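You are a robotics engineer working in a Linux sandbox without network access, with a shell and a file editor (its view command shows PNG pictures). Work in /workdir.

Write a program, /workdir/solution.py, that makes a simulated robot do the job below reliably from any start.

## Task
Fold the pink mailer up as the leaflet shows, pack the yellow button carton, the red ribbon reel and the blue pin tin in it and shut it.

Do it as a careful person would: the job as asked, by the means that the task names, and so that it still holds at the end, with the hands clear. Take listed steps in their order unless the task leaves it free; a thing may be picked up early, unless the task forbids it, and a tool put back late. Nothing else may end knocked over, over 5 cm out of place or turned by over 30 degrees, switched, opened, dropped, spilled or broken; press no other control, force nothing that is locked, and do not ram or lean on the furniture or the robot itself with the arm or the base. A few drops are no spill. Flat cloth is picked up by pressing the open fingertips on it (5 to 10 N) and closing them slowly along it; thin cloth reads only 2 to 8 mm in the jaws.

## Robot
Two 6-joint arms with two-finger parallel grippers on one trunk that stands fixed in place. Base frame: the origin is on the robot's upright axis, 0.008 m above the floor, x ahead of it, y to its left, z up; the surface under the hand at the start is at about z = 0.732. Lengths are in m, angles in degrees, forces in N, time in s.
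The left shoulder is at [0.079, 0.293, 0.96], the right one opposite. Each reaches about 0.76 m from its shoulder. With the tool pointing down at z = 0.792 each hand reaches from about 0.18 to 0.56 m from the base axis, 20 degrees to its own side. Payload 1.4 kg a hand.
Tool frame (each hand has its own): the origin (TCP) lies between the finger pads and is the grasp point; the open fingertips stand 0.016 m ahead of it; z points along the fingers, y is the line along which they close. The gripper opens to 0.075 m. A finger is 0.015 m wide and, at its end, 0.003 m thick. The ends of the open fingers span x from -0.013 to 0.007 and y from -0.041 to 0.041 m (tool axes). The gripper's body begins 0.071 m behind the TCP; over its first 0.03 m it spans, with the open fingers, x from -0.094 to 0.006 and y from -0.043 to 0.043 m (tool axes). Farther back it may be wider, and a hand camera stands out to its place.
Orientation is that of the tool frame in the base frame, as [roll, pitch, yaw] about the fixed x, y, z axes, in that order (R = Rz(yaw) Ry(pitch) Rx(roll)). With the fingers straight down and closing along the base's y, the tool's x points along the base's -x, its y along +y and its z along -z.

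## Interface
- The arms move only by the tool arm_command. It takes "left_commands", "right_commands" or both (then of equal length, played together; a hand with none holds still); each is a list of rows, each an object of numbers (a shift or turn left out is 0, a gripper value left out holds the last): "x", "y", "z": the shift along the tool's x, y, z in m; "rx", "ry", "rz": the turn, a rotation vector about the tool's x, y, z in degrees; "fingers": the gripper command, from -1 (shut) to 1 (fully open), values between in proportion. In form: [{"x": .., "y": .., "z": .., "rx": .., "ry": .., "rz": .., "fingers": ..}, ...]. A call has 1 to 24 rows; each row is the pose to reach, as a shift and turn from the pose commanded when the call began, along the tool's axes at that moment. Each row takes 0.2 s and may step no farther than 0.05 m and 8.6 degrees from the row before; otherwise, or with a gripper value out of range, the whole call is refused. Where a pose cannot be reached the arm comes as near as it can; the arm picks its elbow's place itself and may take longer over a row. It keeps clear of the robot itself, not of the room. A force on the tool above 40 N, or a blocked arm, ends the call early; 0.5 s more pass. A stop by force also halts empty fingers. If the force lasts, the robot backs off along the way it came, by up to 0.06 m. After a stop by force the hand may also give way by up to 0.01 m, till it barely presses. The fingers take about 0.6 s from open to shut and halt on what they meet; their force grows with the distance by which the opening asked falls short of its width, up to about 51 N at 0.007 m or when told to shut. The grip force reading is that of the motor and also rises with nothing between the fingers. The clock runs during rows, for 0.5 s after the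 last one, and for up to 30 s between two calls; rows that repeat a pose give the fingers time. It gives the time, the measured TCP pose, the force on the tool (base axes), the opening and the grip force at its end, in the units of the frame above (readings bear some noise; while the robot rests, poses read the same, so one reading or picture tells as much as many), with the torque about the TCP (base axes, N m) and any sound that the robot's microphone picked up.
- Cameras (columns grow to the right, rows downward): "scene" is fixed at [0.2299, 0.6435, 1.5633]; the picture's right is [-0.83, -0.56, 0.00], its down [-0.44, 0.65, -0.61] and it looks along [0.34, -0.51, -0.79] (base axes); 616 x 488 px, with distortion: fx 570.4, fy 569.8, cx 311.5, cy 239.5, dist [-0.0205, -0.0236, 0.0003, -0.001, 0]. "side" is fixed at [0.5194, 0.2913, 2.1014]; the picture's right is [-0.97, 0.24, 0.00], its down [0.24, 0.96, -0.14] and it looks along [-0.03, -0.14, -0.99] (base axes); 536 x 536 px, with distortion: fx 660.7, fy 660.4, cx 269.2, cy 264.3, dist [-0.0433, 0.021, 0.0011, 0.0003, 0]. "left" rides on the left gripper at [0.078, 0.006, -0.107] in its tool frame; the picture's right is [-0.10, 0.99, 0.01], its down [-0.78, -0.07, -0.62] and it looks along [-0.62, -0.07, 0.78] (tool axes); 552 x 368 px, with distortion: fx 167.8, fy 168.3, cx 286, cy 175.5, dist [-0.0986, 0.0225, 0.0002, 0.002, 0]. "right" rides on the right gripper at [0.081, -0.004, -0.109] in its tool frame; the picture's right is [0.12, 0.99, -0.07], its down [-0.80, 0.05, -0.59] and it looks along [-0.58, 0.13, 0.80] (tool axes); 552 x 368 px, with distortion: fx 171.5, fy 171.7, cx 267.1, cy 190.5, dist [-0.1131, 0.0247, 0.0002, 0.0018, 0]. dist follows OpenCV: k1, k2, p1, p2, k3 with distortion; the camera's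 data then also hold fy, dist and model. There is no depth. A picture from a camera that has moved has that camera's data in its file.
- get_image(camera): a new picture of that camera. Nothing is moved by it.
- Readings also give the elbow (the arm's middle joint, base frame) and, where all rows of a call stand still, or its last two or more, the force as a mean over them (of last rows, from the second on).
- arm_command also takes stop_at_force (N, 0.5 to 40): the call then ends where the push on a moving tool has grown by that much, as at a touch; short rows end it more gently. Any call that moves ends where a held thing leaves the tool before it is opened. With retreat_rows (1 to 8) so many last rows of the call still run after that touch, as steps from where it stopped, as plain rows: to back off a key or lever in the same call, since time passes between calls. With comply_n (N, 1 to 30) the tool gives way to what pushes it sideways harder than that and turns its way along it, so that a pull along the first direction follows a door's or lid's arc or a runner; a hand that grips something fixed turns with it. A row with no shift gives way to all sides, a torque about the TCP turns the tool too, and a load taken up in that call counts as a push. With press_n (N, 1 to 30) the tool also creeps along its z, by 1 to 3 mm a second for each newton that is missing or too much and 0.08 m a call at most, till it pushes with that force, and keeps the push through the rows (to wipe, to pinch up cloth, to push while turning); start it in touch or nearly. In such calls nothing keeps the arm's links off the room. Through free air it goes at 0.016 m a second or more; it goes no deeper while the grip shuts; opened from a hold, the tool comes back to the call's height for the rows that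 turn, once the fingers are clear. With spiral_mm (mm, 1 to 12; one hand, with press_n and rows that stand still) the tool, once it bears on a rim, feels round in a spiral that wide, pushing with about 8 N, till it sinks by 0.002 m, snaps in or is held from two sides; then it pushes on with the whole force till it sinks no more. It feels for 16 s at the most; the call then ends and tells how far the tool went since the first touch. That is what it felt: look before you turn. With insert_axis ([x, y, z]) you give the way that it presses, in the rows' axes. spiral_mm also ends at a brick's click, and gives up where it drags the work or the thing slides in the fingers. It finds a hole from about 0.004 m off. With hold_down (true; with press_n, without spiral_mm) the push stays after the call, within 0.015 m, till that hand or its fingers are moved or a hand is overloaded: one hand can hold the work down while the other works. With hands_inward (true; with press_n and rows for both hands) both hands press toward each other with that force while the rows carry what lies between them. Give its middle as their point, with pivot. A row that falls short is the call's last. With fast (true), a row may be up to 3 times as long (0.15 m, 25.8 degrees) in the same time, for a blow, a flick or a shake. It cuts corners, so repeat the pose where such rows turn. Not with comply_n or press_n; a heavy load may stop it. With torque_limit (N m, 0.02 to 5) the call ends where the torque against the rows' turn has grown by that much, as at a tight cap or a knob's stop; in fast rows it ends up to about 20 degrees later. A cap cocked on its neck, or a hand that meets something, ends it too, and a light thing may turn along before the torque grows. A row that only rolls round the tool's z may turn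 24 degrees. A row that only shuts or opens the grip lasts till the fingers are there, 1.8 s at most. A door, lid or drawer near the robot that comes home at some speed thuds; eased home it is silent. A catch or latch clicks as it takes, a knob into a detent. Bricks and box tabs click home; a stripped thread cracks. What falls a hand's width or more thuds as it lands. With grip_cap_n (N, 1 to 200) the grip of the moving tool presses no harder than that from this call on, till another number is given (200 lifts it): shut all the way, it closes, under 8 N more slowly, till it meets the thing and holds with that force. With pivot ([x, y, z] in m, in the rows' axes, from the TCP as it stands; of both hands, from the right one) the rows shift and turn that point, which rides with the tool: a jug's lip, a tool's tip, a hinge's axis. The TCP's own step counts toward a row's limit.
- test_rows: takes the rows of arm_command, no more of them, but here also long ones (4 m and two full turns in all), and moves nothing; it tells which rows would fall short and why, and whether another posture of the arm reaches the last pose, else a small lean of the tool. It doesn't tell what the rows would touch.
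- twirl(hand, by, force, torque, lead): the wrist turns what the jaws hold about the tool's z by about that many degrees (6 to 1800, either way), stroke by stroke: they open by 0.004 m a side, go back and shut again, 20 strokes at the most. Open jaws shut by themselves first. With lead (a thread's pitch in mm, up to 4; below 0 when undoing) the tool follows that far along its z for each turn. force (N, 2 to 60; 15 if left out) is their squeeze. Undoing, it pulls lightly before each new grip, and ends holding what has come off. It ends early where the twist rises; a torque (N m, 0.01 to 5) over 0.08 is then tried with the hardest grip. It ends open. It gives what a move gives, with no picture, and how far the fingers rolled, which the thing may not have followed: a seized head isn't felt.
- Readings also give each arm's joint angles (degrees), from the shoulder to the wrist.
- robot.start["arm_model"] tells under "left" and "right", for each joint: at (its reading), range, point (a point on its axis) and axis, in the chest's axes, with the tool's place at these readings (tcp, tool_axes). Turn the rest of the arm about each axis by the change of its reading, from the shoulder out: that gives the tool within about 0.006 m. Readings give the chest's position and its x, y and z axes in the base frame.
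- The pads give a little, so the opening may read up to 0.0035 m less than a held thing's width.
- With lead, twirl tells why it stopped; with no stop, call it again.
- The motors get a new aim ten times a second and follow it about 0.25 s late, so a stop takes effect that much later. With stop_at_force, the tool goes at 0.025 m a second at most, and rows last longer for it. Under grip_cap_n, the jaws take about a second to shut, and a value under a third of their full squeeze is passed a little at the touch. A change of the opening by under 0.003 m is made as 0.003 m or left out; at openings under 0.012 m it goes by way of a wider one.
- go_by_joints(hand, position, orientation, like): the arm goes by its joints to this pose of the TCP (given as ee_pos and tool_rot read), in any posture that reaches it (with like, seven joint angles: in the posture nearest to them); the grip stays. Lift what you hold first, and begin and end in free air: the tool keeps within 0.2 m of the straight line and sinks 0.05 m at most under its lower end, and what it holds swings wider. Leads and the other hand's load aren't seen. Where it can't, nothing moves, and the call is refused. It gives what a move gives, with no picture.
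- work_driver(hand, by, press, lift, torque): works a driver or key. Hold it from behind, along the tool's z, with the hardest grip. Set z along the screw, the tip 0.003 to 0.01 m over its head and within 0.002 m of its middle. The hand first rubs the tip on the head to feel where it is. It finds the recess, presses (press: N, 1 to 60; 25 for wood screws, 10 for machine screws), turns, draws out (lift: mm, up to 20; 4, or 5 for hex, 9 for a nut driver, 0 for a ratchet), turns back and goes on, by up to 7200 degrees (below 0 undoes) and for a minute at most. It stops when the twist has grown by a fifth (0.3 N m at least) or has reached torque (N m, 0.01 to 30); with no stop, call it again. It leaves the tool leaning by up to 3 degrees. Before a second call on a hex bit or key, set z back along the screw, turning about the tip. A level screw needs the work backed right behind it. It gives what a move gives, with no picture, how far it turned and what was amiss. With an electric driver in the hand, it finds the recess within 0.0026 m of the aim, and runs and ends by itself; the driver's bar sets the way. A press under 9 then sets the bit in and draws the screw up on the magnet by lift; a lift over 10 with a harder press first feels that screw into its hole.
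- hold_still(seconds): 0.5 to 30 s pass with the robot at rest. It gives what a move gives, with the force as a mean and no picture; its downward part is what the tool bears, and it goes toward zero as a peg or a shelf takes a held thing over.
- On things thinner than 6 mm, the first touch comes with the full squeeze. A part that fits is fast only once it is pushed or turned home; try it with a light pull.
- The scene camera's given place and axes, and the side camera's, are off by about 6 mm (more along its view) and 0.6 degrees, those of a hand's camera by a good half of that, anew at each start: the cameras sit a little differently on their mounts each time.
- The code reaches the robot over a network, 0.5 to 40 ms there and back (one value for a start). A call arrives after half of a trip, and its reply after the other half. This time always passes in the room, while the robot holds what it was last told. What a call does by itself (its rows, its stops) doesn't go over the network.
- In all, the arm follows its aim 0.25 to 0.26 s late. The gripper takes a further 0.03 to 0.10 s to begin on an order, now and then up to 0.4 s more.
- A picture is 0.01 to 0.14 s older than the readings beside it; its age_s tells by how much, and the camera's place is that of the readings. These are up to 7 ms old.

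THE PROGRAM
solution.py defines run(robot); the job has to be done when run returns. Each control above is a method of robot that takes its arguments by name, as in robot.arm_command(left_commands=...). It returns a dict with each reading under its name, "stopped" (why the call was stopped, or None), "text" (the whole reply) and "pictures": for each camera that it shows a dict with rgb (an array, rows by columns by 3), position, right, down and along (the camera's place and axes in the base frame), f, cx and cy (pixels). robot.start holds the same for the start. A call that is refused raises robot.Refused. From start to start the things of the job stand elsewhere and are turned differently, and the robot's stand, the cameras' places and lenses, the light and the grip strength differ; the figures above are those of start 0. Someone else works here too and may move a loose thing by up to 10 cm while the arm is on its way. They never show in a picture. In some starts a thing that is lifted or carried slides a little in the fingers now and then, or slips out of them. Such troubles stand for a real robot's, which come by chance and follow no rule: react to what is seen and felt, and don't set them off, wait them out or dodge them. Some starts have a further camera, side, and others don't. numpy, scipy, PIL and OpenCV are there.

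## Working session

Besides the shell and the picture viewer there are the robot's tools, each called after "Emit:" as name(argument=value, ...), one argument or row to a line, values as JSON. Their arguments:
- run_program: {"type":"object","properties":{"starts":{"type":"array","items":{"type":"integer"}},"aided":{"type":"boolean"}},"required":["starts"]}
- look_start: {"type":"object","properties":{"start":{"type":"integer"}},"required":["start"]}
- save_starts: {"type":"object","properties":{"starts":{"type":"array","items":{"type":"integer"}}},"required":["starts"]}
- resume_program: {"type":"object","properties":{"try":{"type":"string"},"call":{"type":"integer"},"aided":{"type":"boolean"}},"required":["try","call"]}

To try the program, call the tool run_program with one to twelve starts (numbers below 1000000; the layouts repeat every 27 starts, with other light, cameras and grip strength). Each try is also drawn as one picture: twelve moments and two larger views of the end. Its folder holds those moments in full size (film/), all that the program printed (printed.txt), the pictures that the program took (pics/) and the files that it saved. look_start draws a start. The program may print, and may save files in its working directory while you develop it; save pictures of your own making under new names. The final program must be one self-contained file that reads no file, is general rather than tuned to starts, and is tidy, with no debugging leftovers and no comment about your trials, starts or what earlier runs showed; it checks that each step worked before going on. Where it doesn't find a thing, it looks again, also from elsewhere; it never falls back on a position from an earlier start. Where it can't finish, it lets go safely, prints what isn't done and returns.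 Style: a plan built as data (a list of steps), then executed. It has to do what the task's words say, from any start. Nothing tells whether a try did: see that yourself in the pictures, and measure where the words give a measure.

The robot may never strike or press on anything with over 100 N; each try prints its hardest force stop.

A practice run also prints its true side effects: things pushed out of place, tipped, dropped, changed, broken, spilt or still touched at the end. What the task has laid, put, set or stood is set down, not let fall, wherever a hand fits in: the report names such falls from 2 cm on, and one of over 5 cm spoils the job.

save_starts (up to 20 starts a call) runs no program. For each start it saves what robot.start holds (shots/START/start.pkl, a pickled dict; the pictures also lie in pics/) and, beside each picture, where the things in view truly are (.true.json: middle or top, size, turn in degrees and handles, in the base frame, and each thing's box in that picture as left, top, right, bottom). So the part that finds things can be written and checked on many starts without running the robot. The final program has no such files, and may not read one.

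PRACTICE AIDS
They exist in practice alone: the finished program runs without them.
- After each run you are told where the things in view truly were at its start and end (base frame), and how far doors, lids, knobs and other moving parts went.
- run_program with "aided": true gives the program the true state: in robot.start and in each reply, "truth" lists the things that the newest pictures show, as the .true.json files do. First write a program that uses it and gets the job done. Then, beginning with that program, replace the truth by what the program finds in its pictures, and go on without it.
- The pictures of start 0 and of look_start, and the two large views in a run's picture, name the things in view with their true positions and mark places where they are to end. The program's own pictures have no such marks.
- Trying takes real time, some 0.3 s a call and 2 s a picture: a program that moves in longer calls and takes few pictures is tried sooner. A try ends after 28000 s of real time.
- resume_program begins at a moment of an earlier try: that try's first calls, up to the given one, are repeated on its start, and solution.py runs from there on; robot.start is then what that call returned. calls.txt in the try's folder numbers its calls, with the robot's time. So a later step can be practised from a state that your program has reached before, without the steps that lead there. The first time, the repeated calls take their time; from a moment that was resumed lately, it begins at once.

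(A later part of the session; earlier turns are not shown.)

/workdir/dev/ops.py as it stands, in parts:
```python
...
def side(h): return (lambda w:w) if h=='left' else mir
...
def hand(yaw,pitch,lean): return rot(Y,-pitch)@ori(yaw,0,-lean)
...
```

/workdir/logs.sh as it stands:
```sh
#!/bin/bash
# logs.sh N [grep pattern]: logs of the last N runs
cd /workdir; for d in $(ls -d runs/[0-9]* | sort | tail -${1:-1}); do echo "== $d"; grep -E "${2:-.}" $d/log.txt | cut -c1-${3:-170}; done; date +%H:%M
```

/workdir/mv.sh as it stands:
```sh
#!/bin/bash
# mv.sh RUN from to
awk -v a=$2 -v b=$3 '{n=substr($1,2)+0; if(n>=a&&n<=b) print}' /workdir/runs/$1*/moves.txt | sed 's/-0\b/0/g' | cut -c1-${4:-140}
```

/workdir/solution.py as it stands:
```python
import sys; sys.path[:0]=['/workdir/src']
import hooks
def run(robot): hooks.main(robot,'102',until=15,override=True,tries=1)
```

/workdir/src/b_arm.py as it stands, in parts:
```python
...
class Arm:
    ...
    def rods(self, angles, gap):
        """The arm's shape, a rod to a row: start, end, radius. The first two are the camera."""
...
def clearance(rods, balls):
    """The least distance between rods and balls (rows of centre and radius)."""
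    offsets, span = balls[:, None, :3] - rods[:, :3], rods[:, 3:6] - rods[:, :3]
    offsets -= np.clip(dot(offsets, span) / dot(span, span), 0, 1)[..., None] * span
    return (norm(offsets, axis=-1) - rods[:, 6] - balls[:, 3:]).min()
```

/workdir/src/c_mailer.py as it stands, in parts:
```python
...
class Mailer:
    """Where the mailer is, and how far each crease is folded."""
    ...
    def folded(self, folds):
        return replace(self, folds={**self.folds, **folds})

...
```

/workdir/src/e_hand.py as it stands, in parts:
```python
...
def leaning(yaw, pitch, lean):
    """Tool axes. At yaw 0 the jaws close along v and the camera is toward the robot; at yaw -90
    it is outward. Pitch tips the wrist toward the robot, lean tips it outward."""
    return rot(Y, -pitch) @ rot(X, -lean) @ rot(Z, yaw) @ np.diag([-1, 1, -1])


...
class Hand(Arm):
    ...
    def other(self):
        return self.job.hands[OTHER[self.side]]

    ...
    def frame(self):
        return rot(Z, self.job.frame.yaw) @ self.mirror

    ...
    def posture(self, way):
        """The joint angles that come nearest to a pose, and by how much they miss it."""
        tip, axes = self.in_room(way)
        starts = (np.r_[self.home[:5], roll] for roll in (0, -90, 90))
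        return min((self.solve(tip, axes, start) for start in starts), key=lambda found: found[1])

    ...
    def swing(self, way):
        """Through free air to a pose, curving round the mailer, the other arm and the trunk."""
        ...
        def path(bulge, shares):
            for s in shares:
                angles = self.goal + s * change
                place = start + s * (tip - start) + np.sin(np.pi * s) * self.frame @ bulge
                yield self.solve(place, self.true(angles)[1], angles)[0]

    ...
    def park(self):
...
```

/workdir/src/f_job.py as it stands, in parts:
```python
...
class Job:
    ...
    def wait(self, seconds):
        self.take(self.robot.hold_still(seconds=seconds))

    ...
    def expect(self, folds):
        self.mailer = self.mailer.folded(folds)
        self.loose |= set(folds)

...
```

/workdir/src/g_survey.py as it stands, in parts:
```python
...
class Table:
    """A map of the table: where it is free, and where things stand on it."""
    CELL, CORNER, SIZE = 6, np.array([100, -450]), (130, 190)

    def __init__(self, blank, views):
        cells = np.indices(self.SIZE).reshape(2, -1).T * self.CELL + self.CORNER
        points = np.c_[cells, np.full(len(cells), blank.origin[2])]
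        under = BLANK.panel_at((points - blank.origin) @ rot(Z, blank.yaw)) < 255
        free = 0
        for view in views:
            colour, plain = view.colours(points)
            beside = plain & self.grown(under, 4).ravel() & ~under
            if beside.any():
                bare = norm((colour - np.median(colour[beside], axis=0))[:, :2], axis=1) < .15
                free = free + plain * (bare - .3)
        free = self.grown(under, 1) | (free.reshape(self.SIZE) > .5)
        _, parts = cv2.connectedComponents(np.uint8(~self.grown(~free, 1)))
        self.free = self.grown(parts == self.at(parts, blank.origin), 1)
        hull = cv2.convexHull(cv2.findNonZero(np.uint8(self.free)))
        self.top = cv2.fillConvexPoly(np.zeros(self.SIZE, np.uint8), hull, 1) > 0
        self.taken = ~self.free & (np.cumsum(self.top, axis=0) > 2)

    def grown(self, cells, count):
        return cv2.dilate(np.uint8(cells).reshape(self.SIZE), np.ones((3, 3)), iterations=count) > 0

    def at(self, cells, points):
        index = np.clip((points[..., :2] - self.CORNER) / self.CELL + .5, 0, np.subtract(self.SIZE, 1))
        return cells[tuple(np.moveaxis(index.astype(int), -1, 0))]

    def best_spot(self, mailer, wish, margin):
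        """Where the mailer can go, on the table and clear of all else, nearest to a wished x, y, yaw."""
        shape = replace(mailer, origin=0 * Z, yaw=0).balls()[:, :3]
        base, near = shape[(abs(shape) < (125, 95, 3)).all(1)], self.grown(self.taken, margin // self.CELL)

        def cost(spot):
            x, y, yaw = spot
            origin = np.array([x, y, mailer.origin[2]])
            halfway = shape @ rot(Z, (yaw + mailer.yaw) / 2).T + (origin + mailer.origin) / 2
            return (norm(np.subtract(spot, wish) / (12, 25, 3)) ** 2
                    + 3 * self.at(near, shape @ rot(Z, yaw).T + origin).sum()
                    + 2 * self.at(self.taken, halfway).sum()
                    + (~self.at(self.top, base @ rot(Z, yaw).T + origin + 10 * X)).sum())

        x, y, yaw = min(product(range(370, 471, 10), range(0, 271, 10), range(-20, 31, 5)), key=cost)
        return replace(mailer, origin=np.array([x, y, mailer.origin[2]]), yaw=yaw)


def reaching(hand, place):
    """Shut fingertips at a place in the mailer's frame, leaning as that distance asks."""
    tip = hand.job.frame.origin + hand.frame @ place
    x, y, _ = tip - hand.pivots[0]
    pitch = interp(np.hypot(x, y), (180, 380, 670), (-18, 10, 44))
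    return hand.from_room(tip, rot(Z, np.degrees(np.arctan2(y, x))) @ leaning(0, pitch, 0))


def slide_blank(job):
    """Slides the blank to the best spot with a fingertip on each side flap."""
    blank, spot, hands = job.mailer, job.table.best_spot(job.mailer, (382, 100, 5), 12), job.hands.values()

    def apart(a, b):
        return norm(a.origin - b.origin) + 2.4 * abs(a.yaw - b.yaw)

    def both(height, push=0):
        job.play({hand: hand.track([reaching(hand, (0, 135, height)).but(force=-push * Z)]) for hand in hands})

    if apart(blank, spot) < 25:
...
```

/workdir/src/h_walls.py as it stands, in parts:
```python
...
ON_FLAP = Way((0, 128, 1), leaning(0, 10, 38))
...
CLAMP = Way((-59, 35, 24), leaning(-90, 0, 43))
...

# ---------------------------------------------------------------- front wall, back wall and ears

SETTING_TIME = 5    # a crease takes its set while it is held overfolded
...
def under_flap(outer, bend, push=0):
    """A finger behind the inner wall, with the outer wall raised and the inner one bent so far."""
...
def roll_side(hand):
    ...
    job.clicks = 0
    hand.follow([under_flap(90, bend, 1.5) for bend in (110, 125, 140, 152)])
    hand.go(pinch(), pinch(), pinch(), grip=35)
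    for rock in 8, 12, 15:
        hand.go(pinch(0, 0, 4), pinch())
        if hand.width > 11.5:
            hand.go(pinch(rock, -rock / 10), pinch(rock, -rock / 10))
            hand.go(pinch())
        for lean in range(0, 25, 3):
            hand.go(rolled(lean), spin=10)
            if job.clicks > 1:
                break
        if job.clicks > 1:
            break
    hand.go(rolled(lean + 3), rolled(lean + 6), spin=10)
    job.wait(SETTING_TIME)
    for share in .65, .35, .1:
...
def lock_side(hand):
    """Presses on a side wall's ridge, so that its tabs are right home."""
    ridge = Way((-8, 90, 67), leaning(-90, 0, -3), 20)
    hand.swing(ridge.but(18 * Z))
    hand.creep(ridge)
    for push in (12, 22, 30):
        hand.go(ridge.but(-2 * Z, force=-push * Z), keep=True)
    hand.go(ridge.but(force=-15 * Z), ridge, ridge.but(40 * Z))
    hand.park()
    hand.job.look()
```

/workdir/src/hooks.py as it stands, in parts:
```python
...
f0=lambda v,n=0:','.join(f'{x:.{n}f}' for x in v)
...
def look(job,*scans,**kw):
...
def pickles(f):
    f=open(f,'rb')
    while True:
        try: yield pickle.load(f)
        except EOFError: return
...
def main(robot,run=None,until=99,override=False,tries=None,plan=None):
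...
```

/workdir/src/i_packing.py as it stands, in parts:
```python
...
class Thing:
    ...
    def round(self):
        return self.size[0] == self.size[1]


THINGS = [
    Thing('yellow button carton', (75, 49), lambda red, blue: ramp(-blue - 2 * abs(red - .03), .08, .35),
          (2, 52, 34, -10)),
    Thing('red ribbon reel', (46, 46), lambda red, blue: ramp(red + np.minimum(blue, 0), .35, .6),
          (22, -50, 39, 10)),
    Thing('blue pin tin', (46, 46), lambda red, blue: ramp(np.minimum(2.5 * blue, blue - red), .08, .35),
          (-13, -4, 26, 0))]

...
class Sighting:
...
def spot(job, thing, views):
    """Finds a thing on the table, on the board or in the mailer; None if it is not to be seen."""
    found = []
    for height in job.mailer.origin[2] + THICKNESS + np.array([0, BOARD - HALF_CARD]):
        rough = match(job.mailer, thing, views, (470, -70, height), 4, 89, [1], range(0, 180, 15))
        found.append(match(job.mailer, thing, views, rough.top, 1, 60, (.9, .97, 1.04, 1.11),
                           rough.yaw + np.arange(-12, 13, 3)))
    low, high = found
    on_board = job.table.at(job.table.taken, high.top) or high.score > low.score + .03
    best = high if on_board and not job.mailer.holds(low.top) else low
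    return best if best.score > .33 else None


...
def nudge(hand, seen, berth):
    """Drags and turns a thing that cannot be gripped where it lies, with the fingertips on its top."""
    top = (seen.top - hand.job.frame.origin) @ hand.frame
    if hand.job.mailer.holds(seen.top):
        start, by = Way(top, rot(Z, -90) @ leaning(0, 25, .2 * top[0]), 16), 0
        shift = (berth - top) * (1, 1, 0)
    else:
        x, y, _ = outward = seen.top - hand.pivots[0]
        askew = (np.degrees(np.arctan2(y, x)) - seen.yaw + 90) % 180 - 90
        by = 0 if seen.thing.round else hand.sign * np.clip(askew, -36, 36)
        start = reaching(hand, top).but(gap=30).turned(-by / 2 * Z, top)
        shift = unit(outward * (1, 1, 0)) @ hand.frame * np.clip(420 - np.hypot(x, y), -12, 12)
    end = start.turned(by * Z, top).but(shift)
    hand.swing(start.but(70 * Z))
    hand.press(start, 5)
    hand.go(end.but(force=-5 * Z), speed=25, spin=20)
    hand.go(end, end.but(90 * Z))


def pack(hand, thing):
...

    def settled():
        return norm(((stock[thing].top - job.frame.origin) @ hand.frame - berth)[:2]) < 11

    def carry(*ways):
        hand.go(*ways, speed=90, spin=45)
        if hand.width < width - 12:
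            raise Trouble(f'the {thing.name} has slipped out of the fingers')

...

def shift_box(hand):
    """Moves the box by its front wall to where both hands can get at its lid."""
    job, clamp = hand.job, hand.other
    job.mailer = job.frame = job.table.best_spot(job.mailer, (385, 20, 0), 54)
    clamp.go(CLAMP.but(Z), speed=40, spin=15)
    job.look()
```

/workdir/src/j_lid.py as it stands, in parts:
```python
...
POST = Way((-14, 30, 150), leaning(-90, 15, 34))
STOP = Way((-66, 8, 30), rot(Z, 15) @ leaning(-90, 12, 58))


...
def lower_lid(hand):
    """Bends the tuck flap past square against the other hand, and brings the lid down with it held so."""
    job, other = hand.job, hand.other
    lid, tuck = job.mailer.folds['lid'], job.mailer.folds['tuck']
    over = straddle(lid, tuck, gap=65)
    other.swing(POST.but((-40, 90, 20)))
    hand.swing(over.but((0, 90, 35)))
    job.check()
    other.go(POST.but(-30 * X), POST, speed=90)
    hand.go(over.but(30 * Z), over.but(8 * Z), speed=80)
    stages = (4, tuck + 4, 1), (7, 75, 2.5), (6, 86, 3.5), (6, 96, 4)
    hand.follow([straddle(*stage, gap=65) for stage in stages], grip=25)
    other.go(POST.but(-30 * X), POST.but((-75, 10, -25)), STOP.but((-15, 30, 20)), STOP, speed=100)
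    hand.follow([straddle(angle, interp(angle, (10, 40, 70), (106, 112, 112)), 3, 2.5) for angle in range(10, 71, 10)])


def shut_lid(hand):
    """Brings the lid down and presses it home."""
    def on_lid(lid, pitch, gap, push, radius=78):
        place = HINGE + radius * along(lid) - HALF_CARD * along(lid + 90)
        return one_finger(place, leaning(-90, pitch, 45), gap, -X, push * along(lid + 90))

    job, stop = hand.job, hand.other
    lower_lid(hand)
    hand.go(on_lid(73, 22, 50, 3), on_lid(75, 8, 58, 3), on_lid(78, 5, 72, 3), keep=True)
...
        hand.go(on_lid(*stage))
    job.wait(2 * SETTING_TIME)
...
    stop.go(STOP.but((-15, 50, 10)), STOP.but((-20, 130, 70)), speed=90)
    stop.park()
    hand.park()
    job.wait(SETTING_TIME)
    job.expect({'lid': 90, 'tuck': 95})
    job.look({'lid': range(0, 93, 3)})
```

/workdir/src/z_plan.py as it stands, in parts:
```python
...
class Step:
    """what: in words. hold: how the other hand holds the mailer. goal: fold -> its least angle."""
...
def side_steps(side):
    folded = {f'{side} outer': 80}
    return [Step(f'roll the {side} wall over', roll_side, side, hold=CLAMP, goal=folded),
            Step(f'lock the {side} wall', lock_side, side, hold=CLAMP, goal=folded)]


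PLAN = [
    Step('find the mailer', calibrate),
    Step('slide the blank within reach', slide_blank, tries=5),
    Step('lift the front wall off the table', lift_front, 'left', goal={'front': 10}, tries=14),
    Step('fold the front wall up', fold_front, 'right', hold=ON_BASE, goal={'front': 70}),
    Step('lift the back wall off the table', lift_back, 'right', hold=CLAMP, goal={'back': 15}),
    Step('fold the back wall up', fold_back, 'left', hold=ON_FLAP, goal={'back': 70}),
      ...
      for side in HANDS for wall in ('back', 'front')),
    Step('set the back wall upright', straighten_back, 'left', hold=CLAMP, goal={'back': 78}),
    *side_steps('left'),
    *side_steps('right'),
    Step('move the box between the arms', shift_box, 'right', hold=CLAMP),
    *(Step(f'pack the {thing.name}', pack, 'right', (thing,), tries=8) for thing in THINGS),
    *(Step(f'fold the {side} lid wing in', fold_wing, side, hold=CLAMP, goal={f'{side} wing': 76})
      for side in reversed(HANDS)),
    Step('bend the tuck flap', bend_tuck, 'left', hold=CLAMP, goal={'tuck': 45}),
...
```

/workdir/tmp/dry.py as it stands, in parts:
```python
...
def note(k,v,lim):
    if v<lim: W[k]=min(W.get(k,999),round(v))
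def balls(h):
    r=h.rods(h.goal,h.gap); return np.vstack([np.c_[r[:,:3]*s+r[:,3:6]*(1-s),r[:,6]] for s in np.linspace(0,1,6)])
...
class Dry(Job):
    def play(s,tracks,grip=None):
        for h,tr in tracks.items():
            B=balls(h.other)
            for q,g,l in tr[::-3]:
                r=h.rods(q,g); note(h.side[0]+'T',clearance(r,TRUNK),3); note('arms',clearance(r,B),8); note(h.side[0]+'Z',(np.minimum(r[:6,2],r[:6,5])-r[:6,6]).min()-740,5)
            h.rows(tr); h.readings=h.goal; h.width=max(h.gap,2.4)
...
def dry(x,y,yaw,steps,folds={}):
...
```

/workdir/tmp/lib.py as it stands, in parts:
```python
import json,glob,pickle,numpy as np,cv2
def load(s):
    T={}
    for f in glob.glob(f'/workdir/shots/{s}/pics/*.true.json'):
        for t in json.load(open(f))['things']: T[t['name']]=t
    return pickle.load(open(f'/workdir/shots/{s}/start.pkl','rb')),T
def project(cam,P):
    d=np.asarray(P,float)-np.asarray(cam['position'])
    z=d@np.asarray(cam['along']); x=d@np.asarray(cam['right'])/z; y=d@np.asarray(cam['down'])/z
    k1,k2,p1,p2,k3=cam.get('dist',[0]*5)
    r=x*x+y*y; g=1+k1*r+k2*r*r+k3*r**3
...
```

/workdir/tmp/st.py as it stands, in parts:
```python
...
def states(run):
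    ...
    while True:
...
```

```bash
cd /workdir && ls runs/103*/film; tail -9 runs/103*/calls.txt | cut -c1-200; cat > tmp/t2.py <<'E'
import sys; sys.path[:0]=['/workdir/src']
from hooks import *
j=list(pickles(glob.glob('/workdir/runs/103*/states.pkl')[0]))[-1]['job']; h=j.hands['left']; o=h.other
print(h.limits, o.angles)
for w in (Way((-8, 90, 85), leaning(-90, 0, -3), 20),Way((-8, 90, 67), leaning(-90, 0, -3), 20)):
    q,m=h.posture(w); print(q,m); r=h.rods(q,20); R=rot(Z,j.frame.yaw)
    for hh,rr in((h,r),(o,o.rods(o.angles,2))):
        print(np.c_[(rr[:,:3]-j.frame.origin)@R,(rr[:,3:6]-j.frame.origin)@R,rr[:,6]][[1,2,3,-4,-3,-2]].round())
    break
E
python3 tmp/t2.py
```

```text
00_0s.png
01_27s.png
02_53s.png
03_79s.png
04_104s.png
05_131s.png
06_164s.png
07_210s.png
08_264s.png
09_328s.png
10_407s.png
11_474s.png
420 460.7 s arm_command
421 462.0 s arm_command
422 463.2 s arm_command
423 465.7 s arm_command
424 467.7 s arm_command
425 468.4 s go_by_joints
426 470.9 s arm_command
427 473.3 s arm_command
428 474.0 s go_by_joints
[[-148.  -88.    2.  -88.    2. -118.]
 [ 173.  118.  175.   88.  178.  118.]] [ 50.5  47.7  93.2   7.7  63.8 -32.8]
[ 12.8  24.2 109.7  48.9  91.2 -74.2] 0.0016515889520774196
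[[  -8.  171.  224.   -8.  171.  222.   22.]
 [  -8.   40.  200.   -8.   36.  282.   31.]
 [ -45.   -3.  173.   29.   -3.  173.    6.]
 [  -4.   40.  263.   63.   21.  261.   35.]
 [  -1.   39.  337.   54.   24.  261.   33.]
 [-210.   94.  467.   -1.   39.  337.   35.]]
[[ -60. -191.   64.  -60. -190.   63.   22.]
 [ -60.  -82.  140.  -60. -138.  201.   31.]
 [ -22.  -33.  152.  -96.  -33.  152.    6.]
 [ -14.  -78.  229.  -53. -121.  189.   35.]
 [ -86. -158.  245.  -47. -115.  195.   33.]
 [-218. -307.  400.  -86. -158.  245.   35.]]
```

```bash
cd /workdir && python3 - <<'E'
p='src/h_walls.py'; s=open(p).read()
s=s.replace("ridge = Way((-8, 90, 67), leaning(-90, 0, -3), 20)","ridge = Way((-8, 90, 67), leaning(-90, 17, -3))")
open(p,'w').write(s)
p='tmp/dry.py'; s=open(p).read()
s=s.replace("            B=balls(h.other)\n","            B=balls(h.other); L=s.mailer.balls(); L=L[L[:,2]>815]\n").replace("note('arms',clearance(r,B),8);","note('arms',clearance(r,B),8); len(L) and note(h.side[0]+'Lid',clearance(np.r_[r[:7],r[-4:]],L),5);")
open(p,'w').write(s)
E
OMP_NUM_THREADS=1 python3 tmp/dry.py 2 15 "product((385,),(30,180),(0,-10))";  sed -i "s/'102',until=15/'103',until=13/" solution.py
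```

```text
{2: 'lift_front', 3: 'fold_front', 4: 'lift_back', 5: 'fold_back', 6: 'fold_ear', 7: 'fold_ear', 8: 'fold_ear', 9: 'fold_ear', 10: 'straighten_back', 11: 'roll_side', 12: 'lock_side', 13: 'roll_side', 14: 'lock_side'}
(385, 30, 0) 7:lLid+4 9:rLid-7 11:arms-6 13:arms-9
(385, 30, -10) 5:lJ-9,lJ4-6 9:rLid-1 10:lJ4-14 11:arms+0 13:arms-17
(385, 180, 0) 5:lJ-4,lJ4-9 9:rJ6-6,rLid-7 10:lJ4-7 11:arms+6 13:arms-4,rJ-10
(385, 180, -10) 4:lJ6-7,lJ4-4 5:lJ6-7,lJ-12,lJ4-16 6:lJ4-5 8:rJ6-9,rLid+0 9:rJ6-17,rLid-20 10:lJ4-14 13:lJ6-7,arms-4,rJ4-14
```

Emit:
resume_program(
  try="103_start0",
  call=418,
  aided=true,
)

```text
start 0: the program ran to its end; ended at 468 s after 12 calls; force stops 0; side effects: notions mailer front is still touched; picture: runs/104_start0/film.png
truly, at the start (base frame, m): pink mailer middle [0.378, 0.192, 0.734], turned -102.0 degrees; yellow button carton middle [0.511, -0.102, 0.75], turned 46.0 degrees; pink mailer inside top [0.382, 0.191, 0.735], turned -102.0 degrees; red ribbon reel middle [0.351, -0.118, 0.749], turned 149.0 degrees; blue pin tin middle [0.424, -0.13, 0.749], turned 121.0 degrees; pink mailer front wall middle [0.29, 0.21, 0.734], turned to 0.0 degrees (shut 90.0, open 0.0); pink mailer right outer wall middle [0.352, 0.069, 0.734], turned to -0.0 degrees (shut 90.0, open 0.0); pink mailer back wall middle [0.467, 0.173, 0.734], turned to -0.0 degrees (shut 90.0, open 0.0); pink mailer right front ear middle [0.267, 0.096, 0.734], turned to -0.0 degrees (shut 90.0, open 0.0); pink mailer right wall top middle [0.345, 0.035, 0.734], turned to 0.0 degrees (shut 90.0, open 0.0); pink mailer right back ear middle [0.441, 0.06, 0.734], turned to 0.0 degrees (shut 90.0, open 0.0); pink mailer left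 outer wall middle [0.404, 0.314, 0.734], turned to -0.0 degrees (shut 90.0, open 0.0); pink mailer right inner wall middle [0.338, 0.002, 0.734], turned to 0.0 degrees (shut 90.0, open 0.0); pink mailer left front ear middle [0.315, 0.324, 0.734], turned to -0.0 degrees (shut 90.0, open 0.0); notions board middle [0.429, -0.112, 0.737], turned -83.0 degrees; pink mailer left back ear middle [0.489, 0.287, 0.734], turned to 0.0 degrees (shut 90.0, open 0.0)
truly, at the end (base frame, m): pink mailer middle [0.395, 0.181, 0.734], turned -88.0 degrees; yellow button carton middle [0.508, -0.104, 0.75], turned 46.0 degrees; pink mailer inside top [0.399, 0.181, 0.735], turned -88.0 degrees; red ribbon reel middle [0.351, -0.118, 0.749], turned 149.0 degrees; blue pin tin middle [0.424, -0.13, 0.749], turned 121.0 degrees; pink mailer front wall middle [0.336, 0.179, 0.765], turned to 89.9 degrees (shut 90.0, open 0.0); pink mailer right front ear middle [0.366, 0.089, 0.764], turned to 87.0 degrees (shut 90.0, open 0.0); pink mailer right back ear middle [0.433, 0.087, 0.765], turned to 78.0 degrees (shut 90.0, open 0.0); pink mailer right outer wall middle [0.4, 0.056, 0.734], turned to 0.5 degrees (shut 90.0, open 0.0); pink mailer left lid wing middle [0.454, 0.289, 0.855], turned to 0.0 degrees (shut 90.0, open 0.0); pink mailer back wall middle [0.456, 0.183, 0.765], turned to 87.8 degrees (shut 90.0, open 0.0); pink mailer right wall top middle [0.401, 0.021, 0.734], turned to 0.3 degrees (shut 90.0, open 0.0); pink mailer left wall top middle [0.392, 0.271, 0.797], turned to 89.0 degrees (shut 90.0, open 0.0); pink mailer left inner wall middle [0.392, 0.268, 0.766], turned to 90.3 degrees (shut 90.0, open 0.0); pink mailer lid middle [0.458, 0.184, 0.854], turned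 to 0.9 degrees (shut 90.0, open 0.0); pink mailer left outer wall middle [0.392, 0.275, 0.765], turned to 89.6 degrees (shut 90.0, open 0.0)
truly, parts that move: pink mailer front wall turns from 90 (shut) to 0 (open) degrees: 0 at the start, 0 to 90 on the way, 89.9 at the end; pink mailer right outer wall turns from 90 (shut) to 0 (open) degrees: -0 at the start, -0 to 5 on the way, 0.5 at the end; pink mailer back wall turns from 90 (shut) to 0 (open) degrees: -0 at the start, -0 to 87.8 on the way, 87.8 at the end; pink mailer right front ear turns from 90 (shut) to 0 (open) degrees: -0 at the start, -0 to 87 on the way, 87 at the end; pink mailer right wall top turns from 90 (shut) to 0 (open) degrees: 0 at the start, 0 to 0.3 on the way, 0.3 at the end; pink mailer right back ear turns from 90 (shut) to 0 (open) degrees: 0 at the start, 0 to 78 on the way, 78 at the end; pink mailer left outer wall turns from 90 (shut) to 0 (open) degrees: -0 at the start, -0.2 to 90.5 on the way, 89.6 at the end; pink mailer right inner wall turns from 90 (shut) to 0 (open) degrees: 0 at the start, 0 to 0 on the way, -0 at the end
```

```bash
cd /workdir && ./logs.sh 1 '\[|EXTRA|CRASH'; grep -E "roll_side|lock_side" runs/104*/moves.txt | sed 's/-0\b/0/g' | cut -c1-110
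```

```text
== runs/104_start0
#430 467s [12] lock_side left ok 400,182,2 Ltop=89 Linner=90
20:04
#419 lock_side:245 l -9,90,86 e-1,0,1 f0,-1,-1 g0 c-2,-1,0,0 
#420 lock_side:246 l -9,89,71 e-1,-1,-1 f0,1,1 g0 c-2,-1,0,0 
#421 lock_side:246 l -8,91,67 e0,1,0 f0,0,1 g0 c-2,-1,0,0 
#422 lock_side:248 l -13,91,63 e-5,1,-2 f0,1,-10 g0 c-2,-1,0,0 
#423 lock_side:248 l -18,91,57 e-10,1,-8 f-1,2,-17 g0 c-2,-1,0,0 Linner=92 Ltop=88
#424 lock_side:248 l -19,92,56 e-11,2,-9 f-1,2,-24 g0 c-2,-1,0,0 Ltop=90
#425 lock_side:249 l -6,89,108 e2,-1,1 f0,1,0 g0 c-2,-1,0,0 Ltop=89
#426 lock_side:250 l 0,191,131 e0,1,1 f0,0,-1 g0 c-2,-1,0,0 
```

```bash
cd /workdir && time OMP_NUM_THREADS=1 python3 tmp/dry.py 2 15 "product((360,385,415),(70,140,210),(0,8,16))" | tail -n +2
```

```text
(360, 70, 0) 9:rLid-3 11:arms-5 12:arms+7 13:arms-11
(360, 70, 8) 7:lLid+2 9:rLid-7 11:lT-9,arms-8 12:arms+8 13:arms-6
(360, 70, 16) 7:lJ3-3,lLid+3 9:rLid-2 11:lT-30,arms-15 13:arms+3
(360, 140, 0) 9:rLid-5,rJ6-4 11:arms+0 13:arms-15
(360, 140, 8) 9:rLid-5 11:lT-4,arms-4 13:arms-9
(360, 140, 16) 7:lT+2 8:rJ-3 9:rLid-7 11:lT-35,arms-9 13:arms-5
(360, 210, 0) 4:lJ6-5 5:lJ6-5,lJ4-9 9:rJ6-10,rLid-12 10:lJ4-8 11:arms+7 13:lJ6-5,rJ-14,arms+1
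(360, 210, 8) 5:lJ4-4 9:rLid-1 10:lJ4-3 11:arms+3 13:rJ-11,arms+3
(360, 210, 16) 7:lT+2 8:rJ-9 9:rLid-6 11:lT+0,arms-3 13:rJ-9,arms+7
(385, 70, 0) 9:rLid-5 11:arms-3 13:arms-10
(385, 70, 8) 7:lLid+3 9:rLid-7 11:arms-8 13:arms-5
(385, 70, 16) 7:lLid+3 8:rJ-5 9:rLid+0 11:lT-24,arms-12 13:arms+4
(385, 140, 0) 5:lJ4-5 9:rLid-2 10:lJ4-4 11:arms+2 13:arms-10,rJ4-4
(385, 140, 8) 9:rLid-6 11:arms-3 13:arms-7
(385, 140, 16) 7:lLid+5 8:rJ-8 9:rLid-6 11:lT-17,arms-8 13:arms-3
(385, 210, 0) 4:lJ6-4 5:lJ6-4,lJ-6,lJ4-12 9:rJ6-8,rLid-10 10:lJ4-10 13:lJ6-4,rJ-16 14:rJ-4
(385, 210, 8) 5:lJ4-6 8:rJ-5 9:rLid-1 10:lJ4-5 11:arms+4 13:rJ-14
(385, 210, 16) 4:rJ-5 8:rJ-14 9:rLid-7 11:arms-2 13:rJ-11
(415, 70, 0) 5:lJ-6 9:rLid-6 11:arms-2 13:arms-8
(415, 70, 8) 7:lLid+3 9:rLid-6 11:arms-7 13:arms-4
(415, 70, 16) 7:lLid+2 8:rJ-11 9:rLid+2 11:arms-9 13:arms+5
(415, 140, 0) 5:lJ-8,lJ4-8 9:rLid+0 10:lJ4-7 11:arms+4 13:arms-5,rJ4-6
(415, 140, 8) 8:rJ-5 9:rLid-7 11:arms-3 13:arms-3,rJ-3
(415, 140, 16) 7:lLid+5 8:rJ-14 9:rLid-5 11:arms-7 13:arms-1
(415, 210, 0) 4:lJ4-3 5:lJ-12,lJ4-15 6:lJ4-4 9:rJ6-6,rLid-7 10:lJ4-13 13:rJ-19 14:rJ-7
(415, 210, 8) 4:rJ-5 5:lJ-6,lJ4-8 8:rJ-10 9:rLid-3 10:lJ4-7 11:arms+6 13:rJ-16 14:rJ-6
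(415, 210, 16) 4:rJ-11 8:rJ-20 9:rLid-7 11:arms-1 13:rJ-14 14:rJ-4
real	0m27.869s
user	0m47.832s
sys	0m1.550s
```

```bash
cd /workdir && ./mv.sh 102_start6 290 311 110;  ./mv.sh 102_start24 361 364 110
```

```text
#290 fold_ear:143 r 53,130,20 e3,0,5 f-1,-1,-2 g0 c0,0,4,0 Rbear=24
#291 fold_ear:143 r 50,129,21 e1,-1,6 f-1,-1,-3 g0 c0,0,4,0 
#292 fold_ear:143 r 42,129,4 e-8,-2,-11 f-1,0,0 g0 c0,-1,0,0 Rbear=32
#293 fold_ear:143 r 53,129,23 e3,-2,8 f0,0,-3 g0 c0,0,6,0 Louter=3 Rbear=26
#294 fold_ear:143 r 30,127,4 e-6,3,-12 f-2,-1,1 g0 c0,-1,0,0 Louter=0 Rbear=46
#295 fold_ear:143 r 41,123,23 e4,-1,7 f0,-1,-2 g0 c0,0,5,0 Louter=3 Rbear=42
#296 fold_ear:143 r 30,124,6 e-6,-1,-10 f-1,-1,1 g0 c0,-1,0,0 Louter=0 Rbear=48
#297 fold_ear:143 r 40,123,20 e4,-1,4 f-1,-1,-1 g0 c0,0,5,0 Louter=3 Rbear=41
#298 fold_ear:143 r 25,116,14 e-2,2,-2 f-1,-1,0 g0 c0,-1,2,0 Rbear=61
#299 fold_ear:143 r 16,100,14 e-4,-1,-3 f-1,0,1 g0 c0,-1,2,0 Rbear=82
#300 fold_ear:143 r 20,98,18 e0,-3,0 f0,0,0 g0 c0,-1,3,0 
#301 fold_ear:143 r 20,87,23 e1,1,5 f1,-1,-2 g0 c0,0,8,0 back=58 Rbear=88
#302 fold_ear:143 r 21,87,20 e1,0,2 f1,-1,-2 g0 c0,0,6,0 
#303 fold_ear:144 r 23,74,14 e0,2,-4 f1,-1,0 g0 c0,-1,4,0 Rbear=104
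#304 fold_ear:144 r 23,74,14 e0,2,-4 f0,-1,1 g0 c0,-1,4,0 
#305 fold_ear:144 r 24,73,17 e1,1,-1 f0,-1,1 g0 c0,0,5,0 
#306 fold_ear:144 r 29,62,15 e-1,1,-3 f0,-1,1 g0 c0,0,5,0 back=54 Rbear=118
#307 fold_ear:144 r 30,61,19 e0,0,1 f1,-1,0 g0 c0,0,6,0 
#308 fold_ear:144 r 34,56,18 e-3,0,0 f2,-1,0 g0 c0,0,6,0 back=48 Rbear=126
#310 fold_ear:146 r 16,162,60 e1,1,2 f0,0,-1 g0 c0,0,0,0 Louter=0 Rbear=70
#311 fold_ear:147 r -1,190,129 e-1,0,-1 f0,0,0 g0 c0,0,0,0 
#363 straighten_back:157 l 148,167,175 e0,-3,1 f0,1,0 g0 c0,0,0,0 
#364 - l 124,232,244 e1,2,4 f0,-1,-1 g0 c0,0,0,0 
```

```bash
cd /workdir && cat > tmp/t3.py <<'E'
import sys; sys.path[:0]=['/workdir/tmp']; sys.argv=sys.argv[:1]
from dry import *
import h_walls
for x,y,yaw in ((385,70,3),(385,140,5),(375,200,8)):
  for side in HANDS:
    out=[]
    for C in (CLAMP,Way((-59,45,24),leaning(-90,0,43)),Way((-59,35,24),leaning(-90,0,48)),Way((-59,42,30),leaning(-90,0,48))):
        j=Dry(R); j.mailer=j.frame=Mailer(np.array([x,y,740.]),yaw); h=j.hands[side]; o=h.other
        o.goal=o.posture(C)[0]; o.gap=3; B=balls(o); best=(99,)
        for st in (50, 34), (65, 36), (80, 40), (90, 48), (90, 65), (90, 80), (90, 95),(90,110),(90,125),(90,140),(90,152),0,-15,-24:
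            w=under_flap(*st) if isinstance(st,tuple) else Way((-9, 89.4 - .27 * st, 32), leaning(0, 24, st), 15); r=h.rods(h.posture(w)[0],w.gap)
            for i in range(len(r)):
                for k in range(len(r)): best=min(best,(round(clearance(r[i:i+1],B[k::len(r)])),str(st),i,k))
        out.append(best)
    print(y,side,out)
E
python3 tmp/t3.py
```

```text
70 left [(0, '-24', 17, 17), (10, '-24', 17, 17), (15, '-24', 17, 17), (23, '-24', 17, 17)]
70 right [(-3, '-24', 17, 17), (8, '-24', 17, 17), (12, '-24', 17, 17), (17, '-24', 17, 3)]
140 left [(7, '-24', 17, 17), (16, '-24', 17, 17), (22, '-24', 17, 17), (30, '-24', 17, 17)]
140 right [(3, '-24', 17, 17), (12, '-24', 17, 6), (13, '-24', 17, 6), (13, '-24', 17, 3)]
200 left [(14, '-24', 17, 17), (23, '-24', 17, 17), (29, '-24', 17, 17), (37, '-24', 17, 17)]
200 right [(14, '-24', 17, 6), (19, '-24', 17, 6), (20, '-24', 17, 6), (20, '-24', 17, 6)]
```

```bash
cd /workdir && python3 - <<'E'
p='src/g_survey.py'; s=open(p).read()
old=s[s.index("        self.free = self.grown(parts"):s.index("def reaching(")]
new='''        free = self.grown(parts == self.at(parts, blank.origin), 1)
        hull = cv2.convexHull(cv2.findNonZero(np.uint8(free)))
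        top = cv2.fillConvexPoly(np.zeros(self.SIZE, np.uint8), hull, 1)
        self.to_edge = self.depth(top > 0)
        self.to_things = self.depth(free | (np.cumsum(top, axis=0) < 6))

    def grown(self, cells, count):
        return cv2.dilate(np.uint8(cells).reshape(self.SIZE), np.ones((3, 3)), iterations=count) > 0

    def depth(self, cells):
        """How far inside the cells each place is; below 0 outside them."""
        inside, outside = (cv2.distanceTransform(np.uint8(part), cv2.DIST_L2, 5) for part in (cells, ~cells))
        return self.CELL * (inside - outside - cells + .5)

    def at(self, cells, points):
        index = np.clip((points[..., :2] - self.CORNER) / self.CELL + .5, 0, np.subtract(self.SIZE, 1))
        return cells[tuple(np.moveaxis(index.astype(int), -1, 0))]

    def best_spot(self, mailer, needs):
        """Where the mailer stands on the table, clear of all else, and meets the needs best."""
        shape = replace(mailer, origin=0 * Z, yaw=0).balls()[:, :3]
        base, room = shape[(abs(shape) < (125, 95, 3)).all(1)], np.array(needs.room)

        def gaps(chart, points, spot):
            return self.at(chart, points @ rot(Z, spot[2]).T + spot)

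        def cost(spot):
            x, y, yaw = spot
            halfway = np.add(spot, (*mailer.origin[:2], mailer.yaw)) / 2
            lacks = np.r_[(18 - gaps(self.to_things, shape, spot).min()) / 2,
                          (6 - gaps(self.to_things, shape, halfway).min()) / 2,
                          -gaps(self.to_edge, base, spot).min() / 2,
                          (room[:, 2] - gaps(self.to_things, room, spot)) / 7]
            return norm(np.r_[(x - 380) / 10, (y - needs.y) / 25, (yaw - y / 25) / 3, np.maximum(lacks, 0)])

        x, y, yaw = min(product(range(345, 471, 7), range(0, 281, 8), range(-12, 29, 4)), key=cost)
        return replace(mailer, origin=np.array([x, y, mailer.origin[2]]), yaw=yaw)


@dataclass
class Needs:
    """What a stage of the work asks of the mailer's place: the best y, and circles (u, v, radius) kept free."""
    y: float
    room: list


FOR_END_WALLS = Needs(90, [(250, 170, 90), (0, 200, 55), (-12, -235, 25)])
FOR_SIDE_WALL = {'right': Needs(100, [(-12, -235, 35), (-59, 190, 45)]),
                 'left': Needs(130, [(-20, 300, 85), (40, 300, 75), (-59, -150, 20)])}
FOR_LID = Needs(20, [(-45, -80, 65), (45, -80, 65), (0, 200, 80)])


'''
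s=s.replace(old,new).replace("job.table.best_spot(job.mailer, (382, 100, 5), 12)","job.table.best_spot(job.mailer, FOR_END_WALLS)")
s=s.replace('"""A map of the table: where it is free, and where things stand on it."""','"""Maps of how far each place is from the table\'s edge, and from the things that stand on it."""')
open(p,'w').write(s)

p='src/i_packing.py'; s=open(p).read()
s=s[:s.index("\n\ndef shift_box")]
s=s.replace("job.table.at(job.table.taken, high.top) or","job.table.at(job.table.to_things, high.top) < 0 or")
s=s.replace("(22, -50, 39, 10)","(24, -51, 39, 10)").replace("(-13, -4, 26, 0)","(-14, -10, 26, 0)")
old=s[s.index("    def settled():"):s.index("    def carry(")]
new='''    def settled():
        middle, rim = ((points - job.frame.origin) @ hand.frame
                       for points in (stock[thing].top, stock[thing].balls()[:, :3]))
        under_lid = (rim[:, 0] < -44) | (rim[:, 0] < 15) & (abs(rim[:, 1]) > 74)
        return norm((middle - berth)[:2]) < 14 and not under_lid.any()

'''
s=s.replace(old,new)
open(p,'w').write(s)

p='src/h_walls.py'; s=open(p).read()
s=s.replace('''# ---------------------------------------------------------------- front wall, back''','''def make_room(hand, needs):
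    """The other hand moves the mailer by its front wall to where the next stage goes best."""
    job = hand.job
    job.mailer = job.frame = job.table.best_spot(job.mailer, needs)
    hand.other.go(CLAMP.but(Z), speed=40, spin=15)
    job.look()


# ---------------------------------------------------------------- front wall, back''')
s=s.replace("for lean in range(0, 25, 3):","for lean in range(0, 19, 3):")
open(p,'w').write(s)

p='src/j_lid.py'; s=open(p).read()
s=s.replace("STOP = Way((-66, 8, 30), rot(Z, 15) @ leaning(-90, 12, 58))\n","")
s=s.replace("    other.go(POST.but(-30 * X), POST.but((-75, 10, -25)), STOP.but((-15, 30, 20)), STOP, speed=100)\n","    other.go(POST.but(-30 * X), POST.but((-40, 150, 0)), speed=120)\n")
old=s[s.index("    job, stop = hand.job, hand.other"):]
new='''    job = hand.job
    if job.mailer.folds['lid'] < 64:
        lower_lid(hand)
        hand.go(on_lid(73, 22, 50, 3), on_lid(75, 8, 58, 3), on_lid(78, 5, 72, 3), keep=True)
    else:
        hand.swing(on_lid(50, 3, 72, 0).but(30 * Z))
    for stage in (84, 3, 72, 4, 86), (91, 3, 72, 6, 92), (91, 3, 72, 12, 92):
        hand.go(on_lid(*stage))
    job.wait(2 * SETTING_TIME)
    hand.go(*(on_lid(angle, 3, 72, 0, 92) for angle in (90, 80, 60, 40)), on_lid(40, 3, 72, 0, 92).but((0, 90, 40)))
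    hand.other.park()
    hand.park()
    job.wait(SETTING_TIME)
    job.expect({'lid': 90, 'tuck': 90})
    job.look({'lid': range(0, 93, 3)})
'''
s=s.replace(old,new); open(p,'w').write(s)

p='src/z_plan.py'; s=open(p).read()
s=s.replace("""    return [Step(f'roll the""","""    return [Step(f'make room for the {side} wall', make_room, side, (FOR_SIDE_WALL[side],), CLAMP),
            Step(f'roll the""")
s=s.replace("""    Step('lift the back wall off""","""    Step('make room for the back wall', make_room, 'right', (FOR_END_WALLS,), CLAMP),
    Step('lift the back wall off""")
s=s.replace("""straighten_back, 'left', hold=CLAMP""","""straighten_back, 'left', hold=ON_FLAP""")
s=s.replace("""    *side_steps('left'),
    *side_steps('right'),
    Step('move the box between the arms', shift_box, 'right', hold=CLAMP),
    *(Step(f'pack the {thing.name}', pack, 'right', (thing,), tries=8) for thing in THINGS),
""","""    *side_steps('right'),
    *side_steps('left'),
    Step('move the box between the arms', make_room, 'left', (FOR_LID,), CLAMP),
    *(Step(f'pack the {thing.name}', pack, 'right', (thing,), tries=8) for thing in THINGS),
""")
open(p,'w').write(s)
E
sed -n '/^def make_room/,/job.look/p' src/h_walls.py | head -3; cat > tmp/t4.py <<'E'
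import sys; sys.path[:0]=['/workdir/src']
from hooks import *
for f in sorted(glob.glob('/workdir/runs/10[02]*/states.pkl')):
    if '100' in f and 'start12' not in f: continue
    S=list(pickles(f)); j=S[0]['job']; T=j.table; T.to_edge=T.depth(T.top); T.to_things=T.depth(T.free|(np.cumsum(T.top,0)<6)); m=j.mailer; out=[f0(np.r_[m.origin[:2],m.yaw])]; t=time.time()
    for folds,n in (({},FOR_END_WALLS),({'front':90},FOR_END_WALLS),({k:90 for k in m.folds if 'ear' in k or k=='back'},FOR_SIDE_WALL['right']),({'right outer':90,'right top':90,'right inner':90},FOR_SIDE_WALL['left']),({'left outer':90,'left top':90,'left inner':90},FOR_LID)):
        m=T.best_spot(m.folded(folds),n); r=np.array(n.room); out.append(f0(np.r_[m.origin[:2],m.yaw])+f' [{T.at(T.to_things,m.balls()).min():.0f}|{f0(T.at(T.to_things,r@rot(Z,m.yaw).T+m.origin)-r[:,2])}]')
    print(f.split('/')[-2][4:],*out,f'{time.time()-t:.1f}s')
E
python3 tmp/t4.py
```

```text
def make_room(hand, needs):
    """The other hand moves the mailer by its front wall to where the next stage goes best."""
    job = hand.job
start12 370,44,16 394,32,0 [22|21,67,39] 380,88,4 [39|10,33,93] 387,112,4 [39|105,-2] 380,24,4 [43|-11,-6,126] 380,16,0 [69|46,121,33] 4.6s
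start0 381,193,-12 380,184,8 [23|39,151,-10] 380,184,8 [23|39,151,-10] 380,200,8 [39|-8,166] 380,128,4 [57|78,83,25] 380,96,4 [27|16,10,213] 4.5s
start15 363,216,11 359,208,8 [14|-13,214,-10] 359,208,8 [14|-13,214,-10] 387,208,8 [19|-14,259] 380,144,4 [69|158,120,-1] 380,104,4 [27|-10,12,229] 4.5s
start20 407,131,-41 373,160,0 [15|-5,94,-11] 380,160,0 [15|-7,93,-10] 380,168,8 [22|-7,129] 380,128,4 [102|3,2,32] 380,64,4 [39|-6,23,168] 4.7s
start24 473,162,-1 450,136,0 [15|-23,138,-16] 387,144,4 [21|-3,191,-16] 387,168,4 [45|-2,255] 387,128,4 [105|171,120,62] 394,48,4 [28|3,9,219] 4.7s
start5 382,134,-11 359,144,-4 [19|-21,191,4] 359,144,-4 [19|-21,191,4] 380,168,4 [29|-1,259] 380,128,4 [77|181,137,69] 373,64,0 [19|33,3,179] 4.7s
start6 445,138,17 436,104,8 [21|28,19,-2] 394,56,-4 [19|93,15,76] 394,24,0 [19|32,-4] 415,104,-4 [32|-4,66,144] 401,16,0 [32|75,16,-1] 4.7s
```

```bash
cd /workdir && python3 - <<'E'
p='src/g_survey.py'; s=open(p).read()
s=s.replace("np.cumsum(top, axis=0) < 6","np.cumsum(top, axis=0) < 8"); open(p,'w').write(s)
p='src/i_packing.py'; s=open(p).read()
s=s.replace("start, by = Way(top, rot(Z, -90) @ leaning(0, 25, .2 * top[0]), 16), 0","start, by = Way(top + 3 * Z, leaning(0, 31 + top[0] / 3, -top[1] / 5), 16), 0"); open(p,'w').write(s)
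p='src/z_plan.py'; s=open(p).read()
s=s.replace("""tries=8) for thing in THINGS),
""","""tries=8) for thing in THINGS),
    *(Step(f'see that the {thing.name} still lies right', pack, 'right', (thing,)) for thing in THINGS[:-1]),
"""); open(p,'w').write(s)
E
cat > solution.py <<'E'
import sys; sys.path[:0]=['/workdir/src']
import hooks
def run(robot): hooks.main(robot,override=True,tries=2)
E
python3 -c "
import sys; sys.path[:0]=['src']
from z_plan import *
print({i:s.action.__name__ for i,s in enumerate(PLAN)})"
```

```text
{0: 'calibrate', 1: 'slide_blank', 2: 'lift_front', 3: 'fold_front', 4: 'make_room', 5: 'lift_back', 6: 'fold_back', 7: 'fold_ear', 8: 'fold_ear', 9: 'fold_ear', 10: 'fold_ear', 11: 'straighten_back', 12: 'make_room', 13: 'roll_side', 14: 'lock_side', 15: 'make_room', 16: 'roll_side', 17: 'lock_side', 18: 'make_room', 19: 'pack', 20: 'pack', 21: 'pack', 22: 'pack', 23: 'pack', 24: 'fold_wing', 25: 'fold_wing', 26: 'bend_tuck', 27: 'shut_lid'}
```

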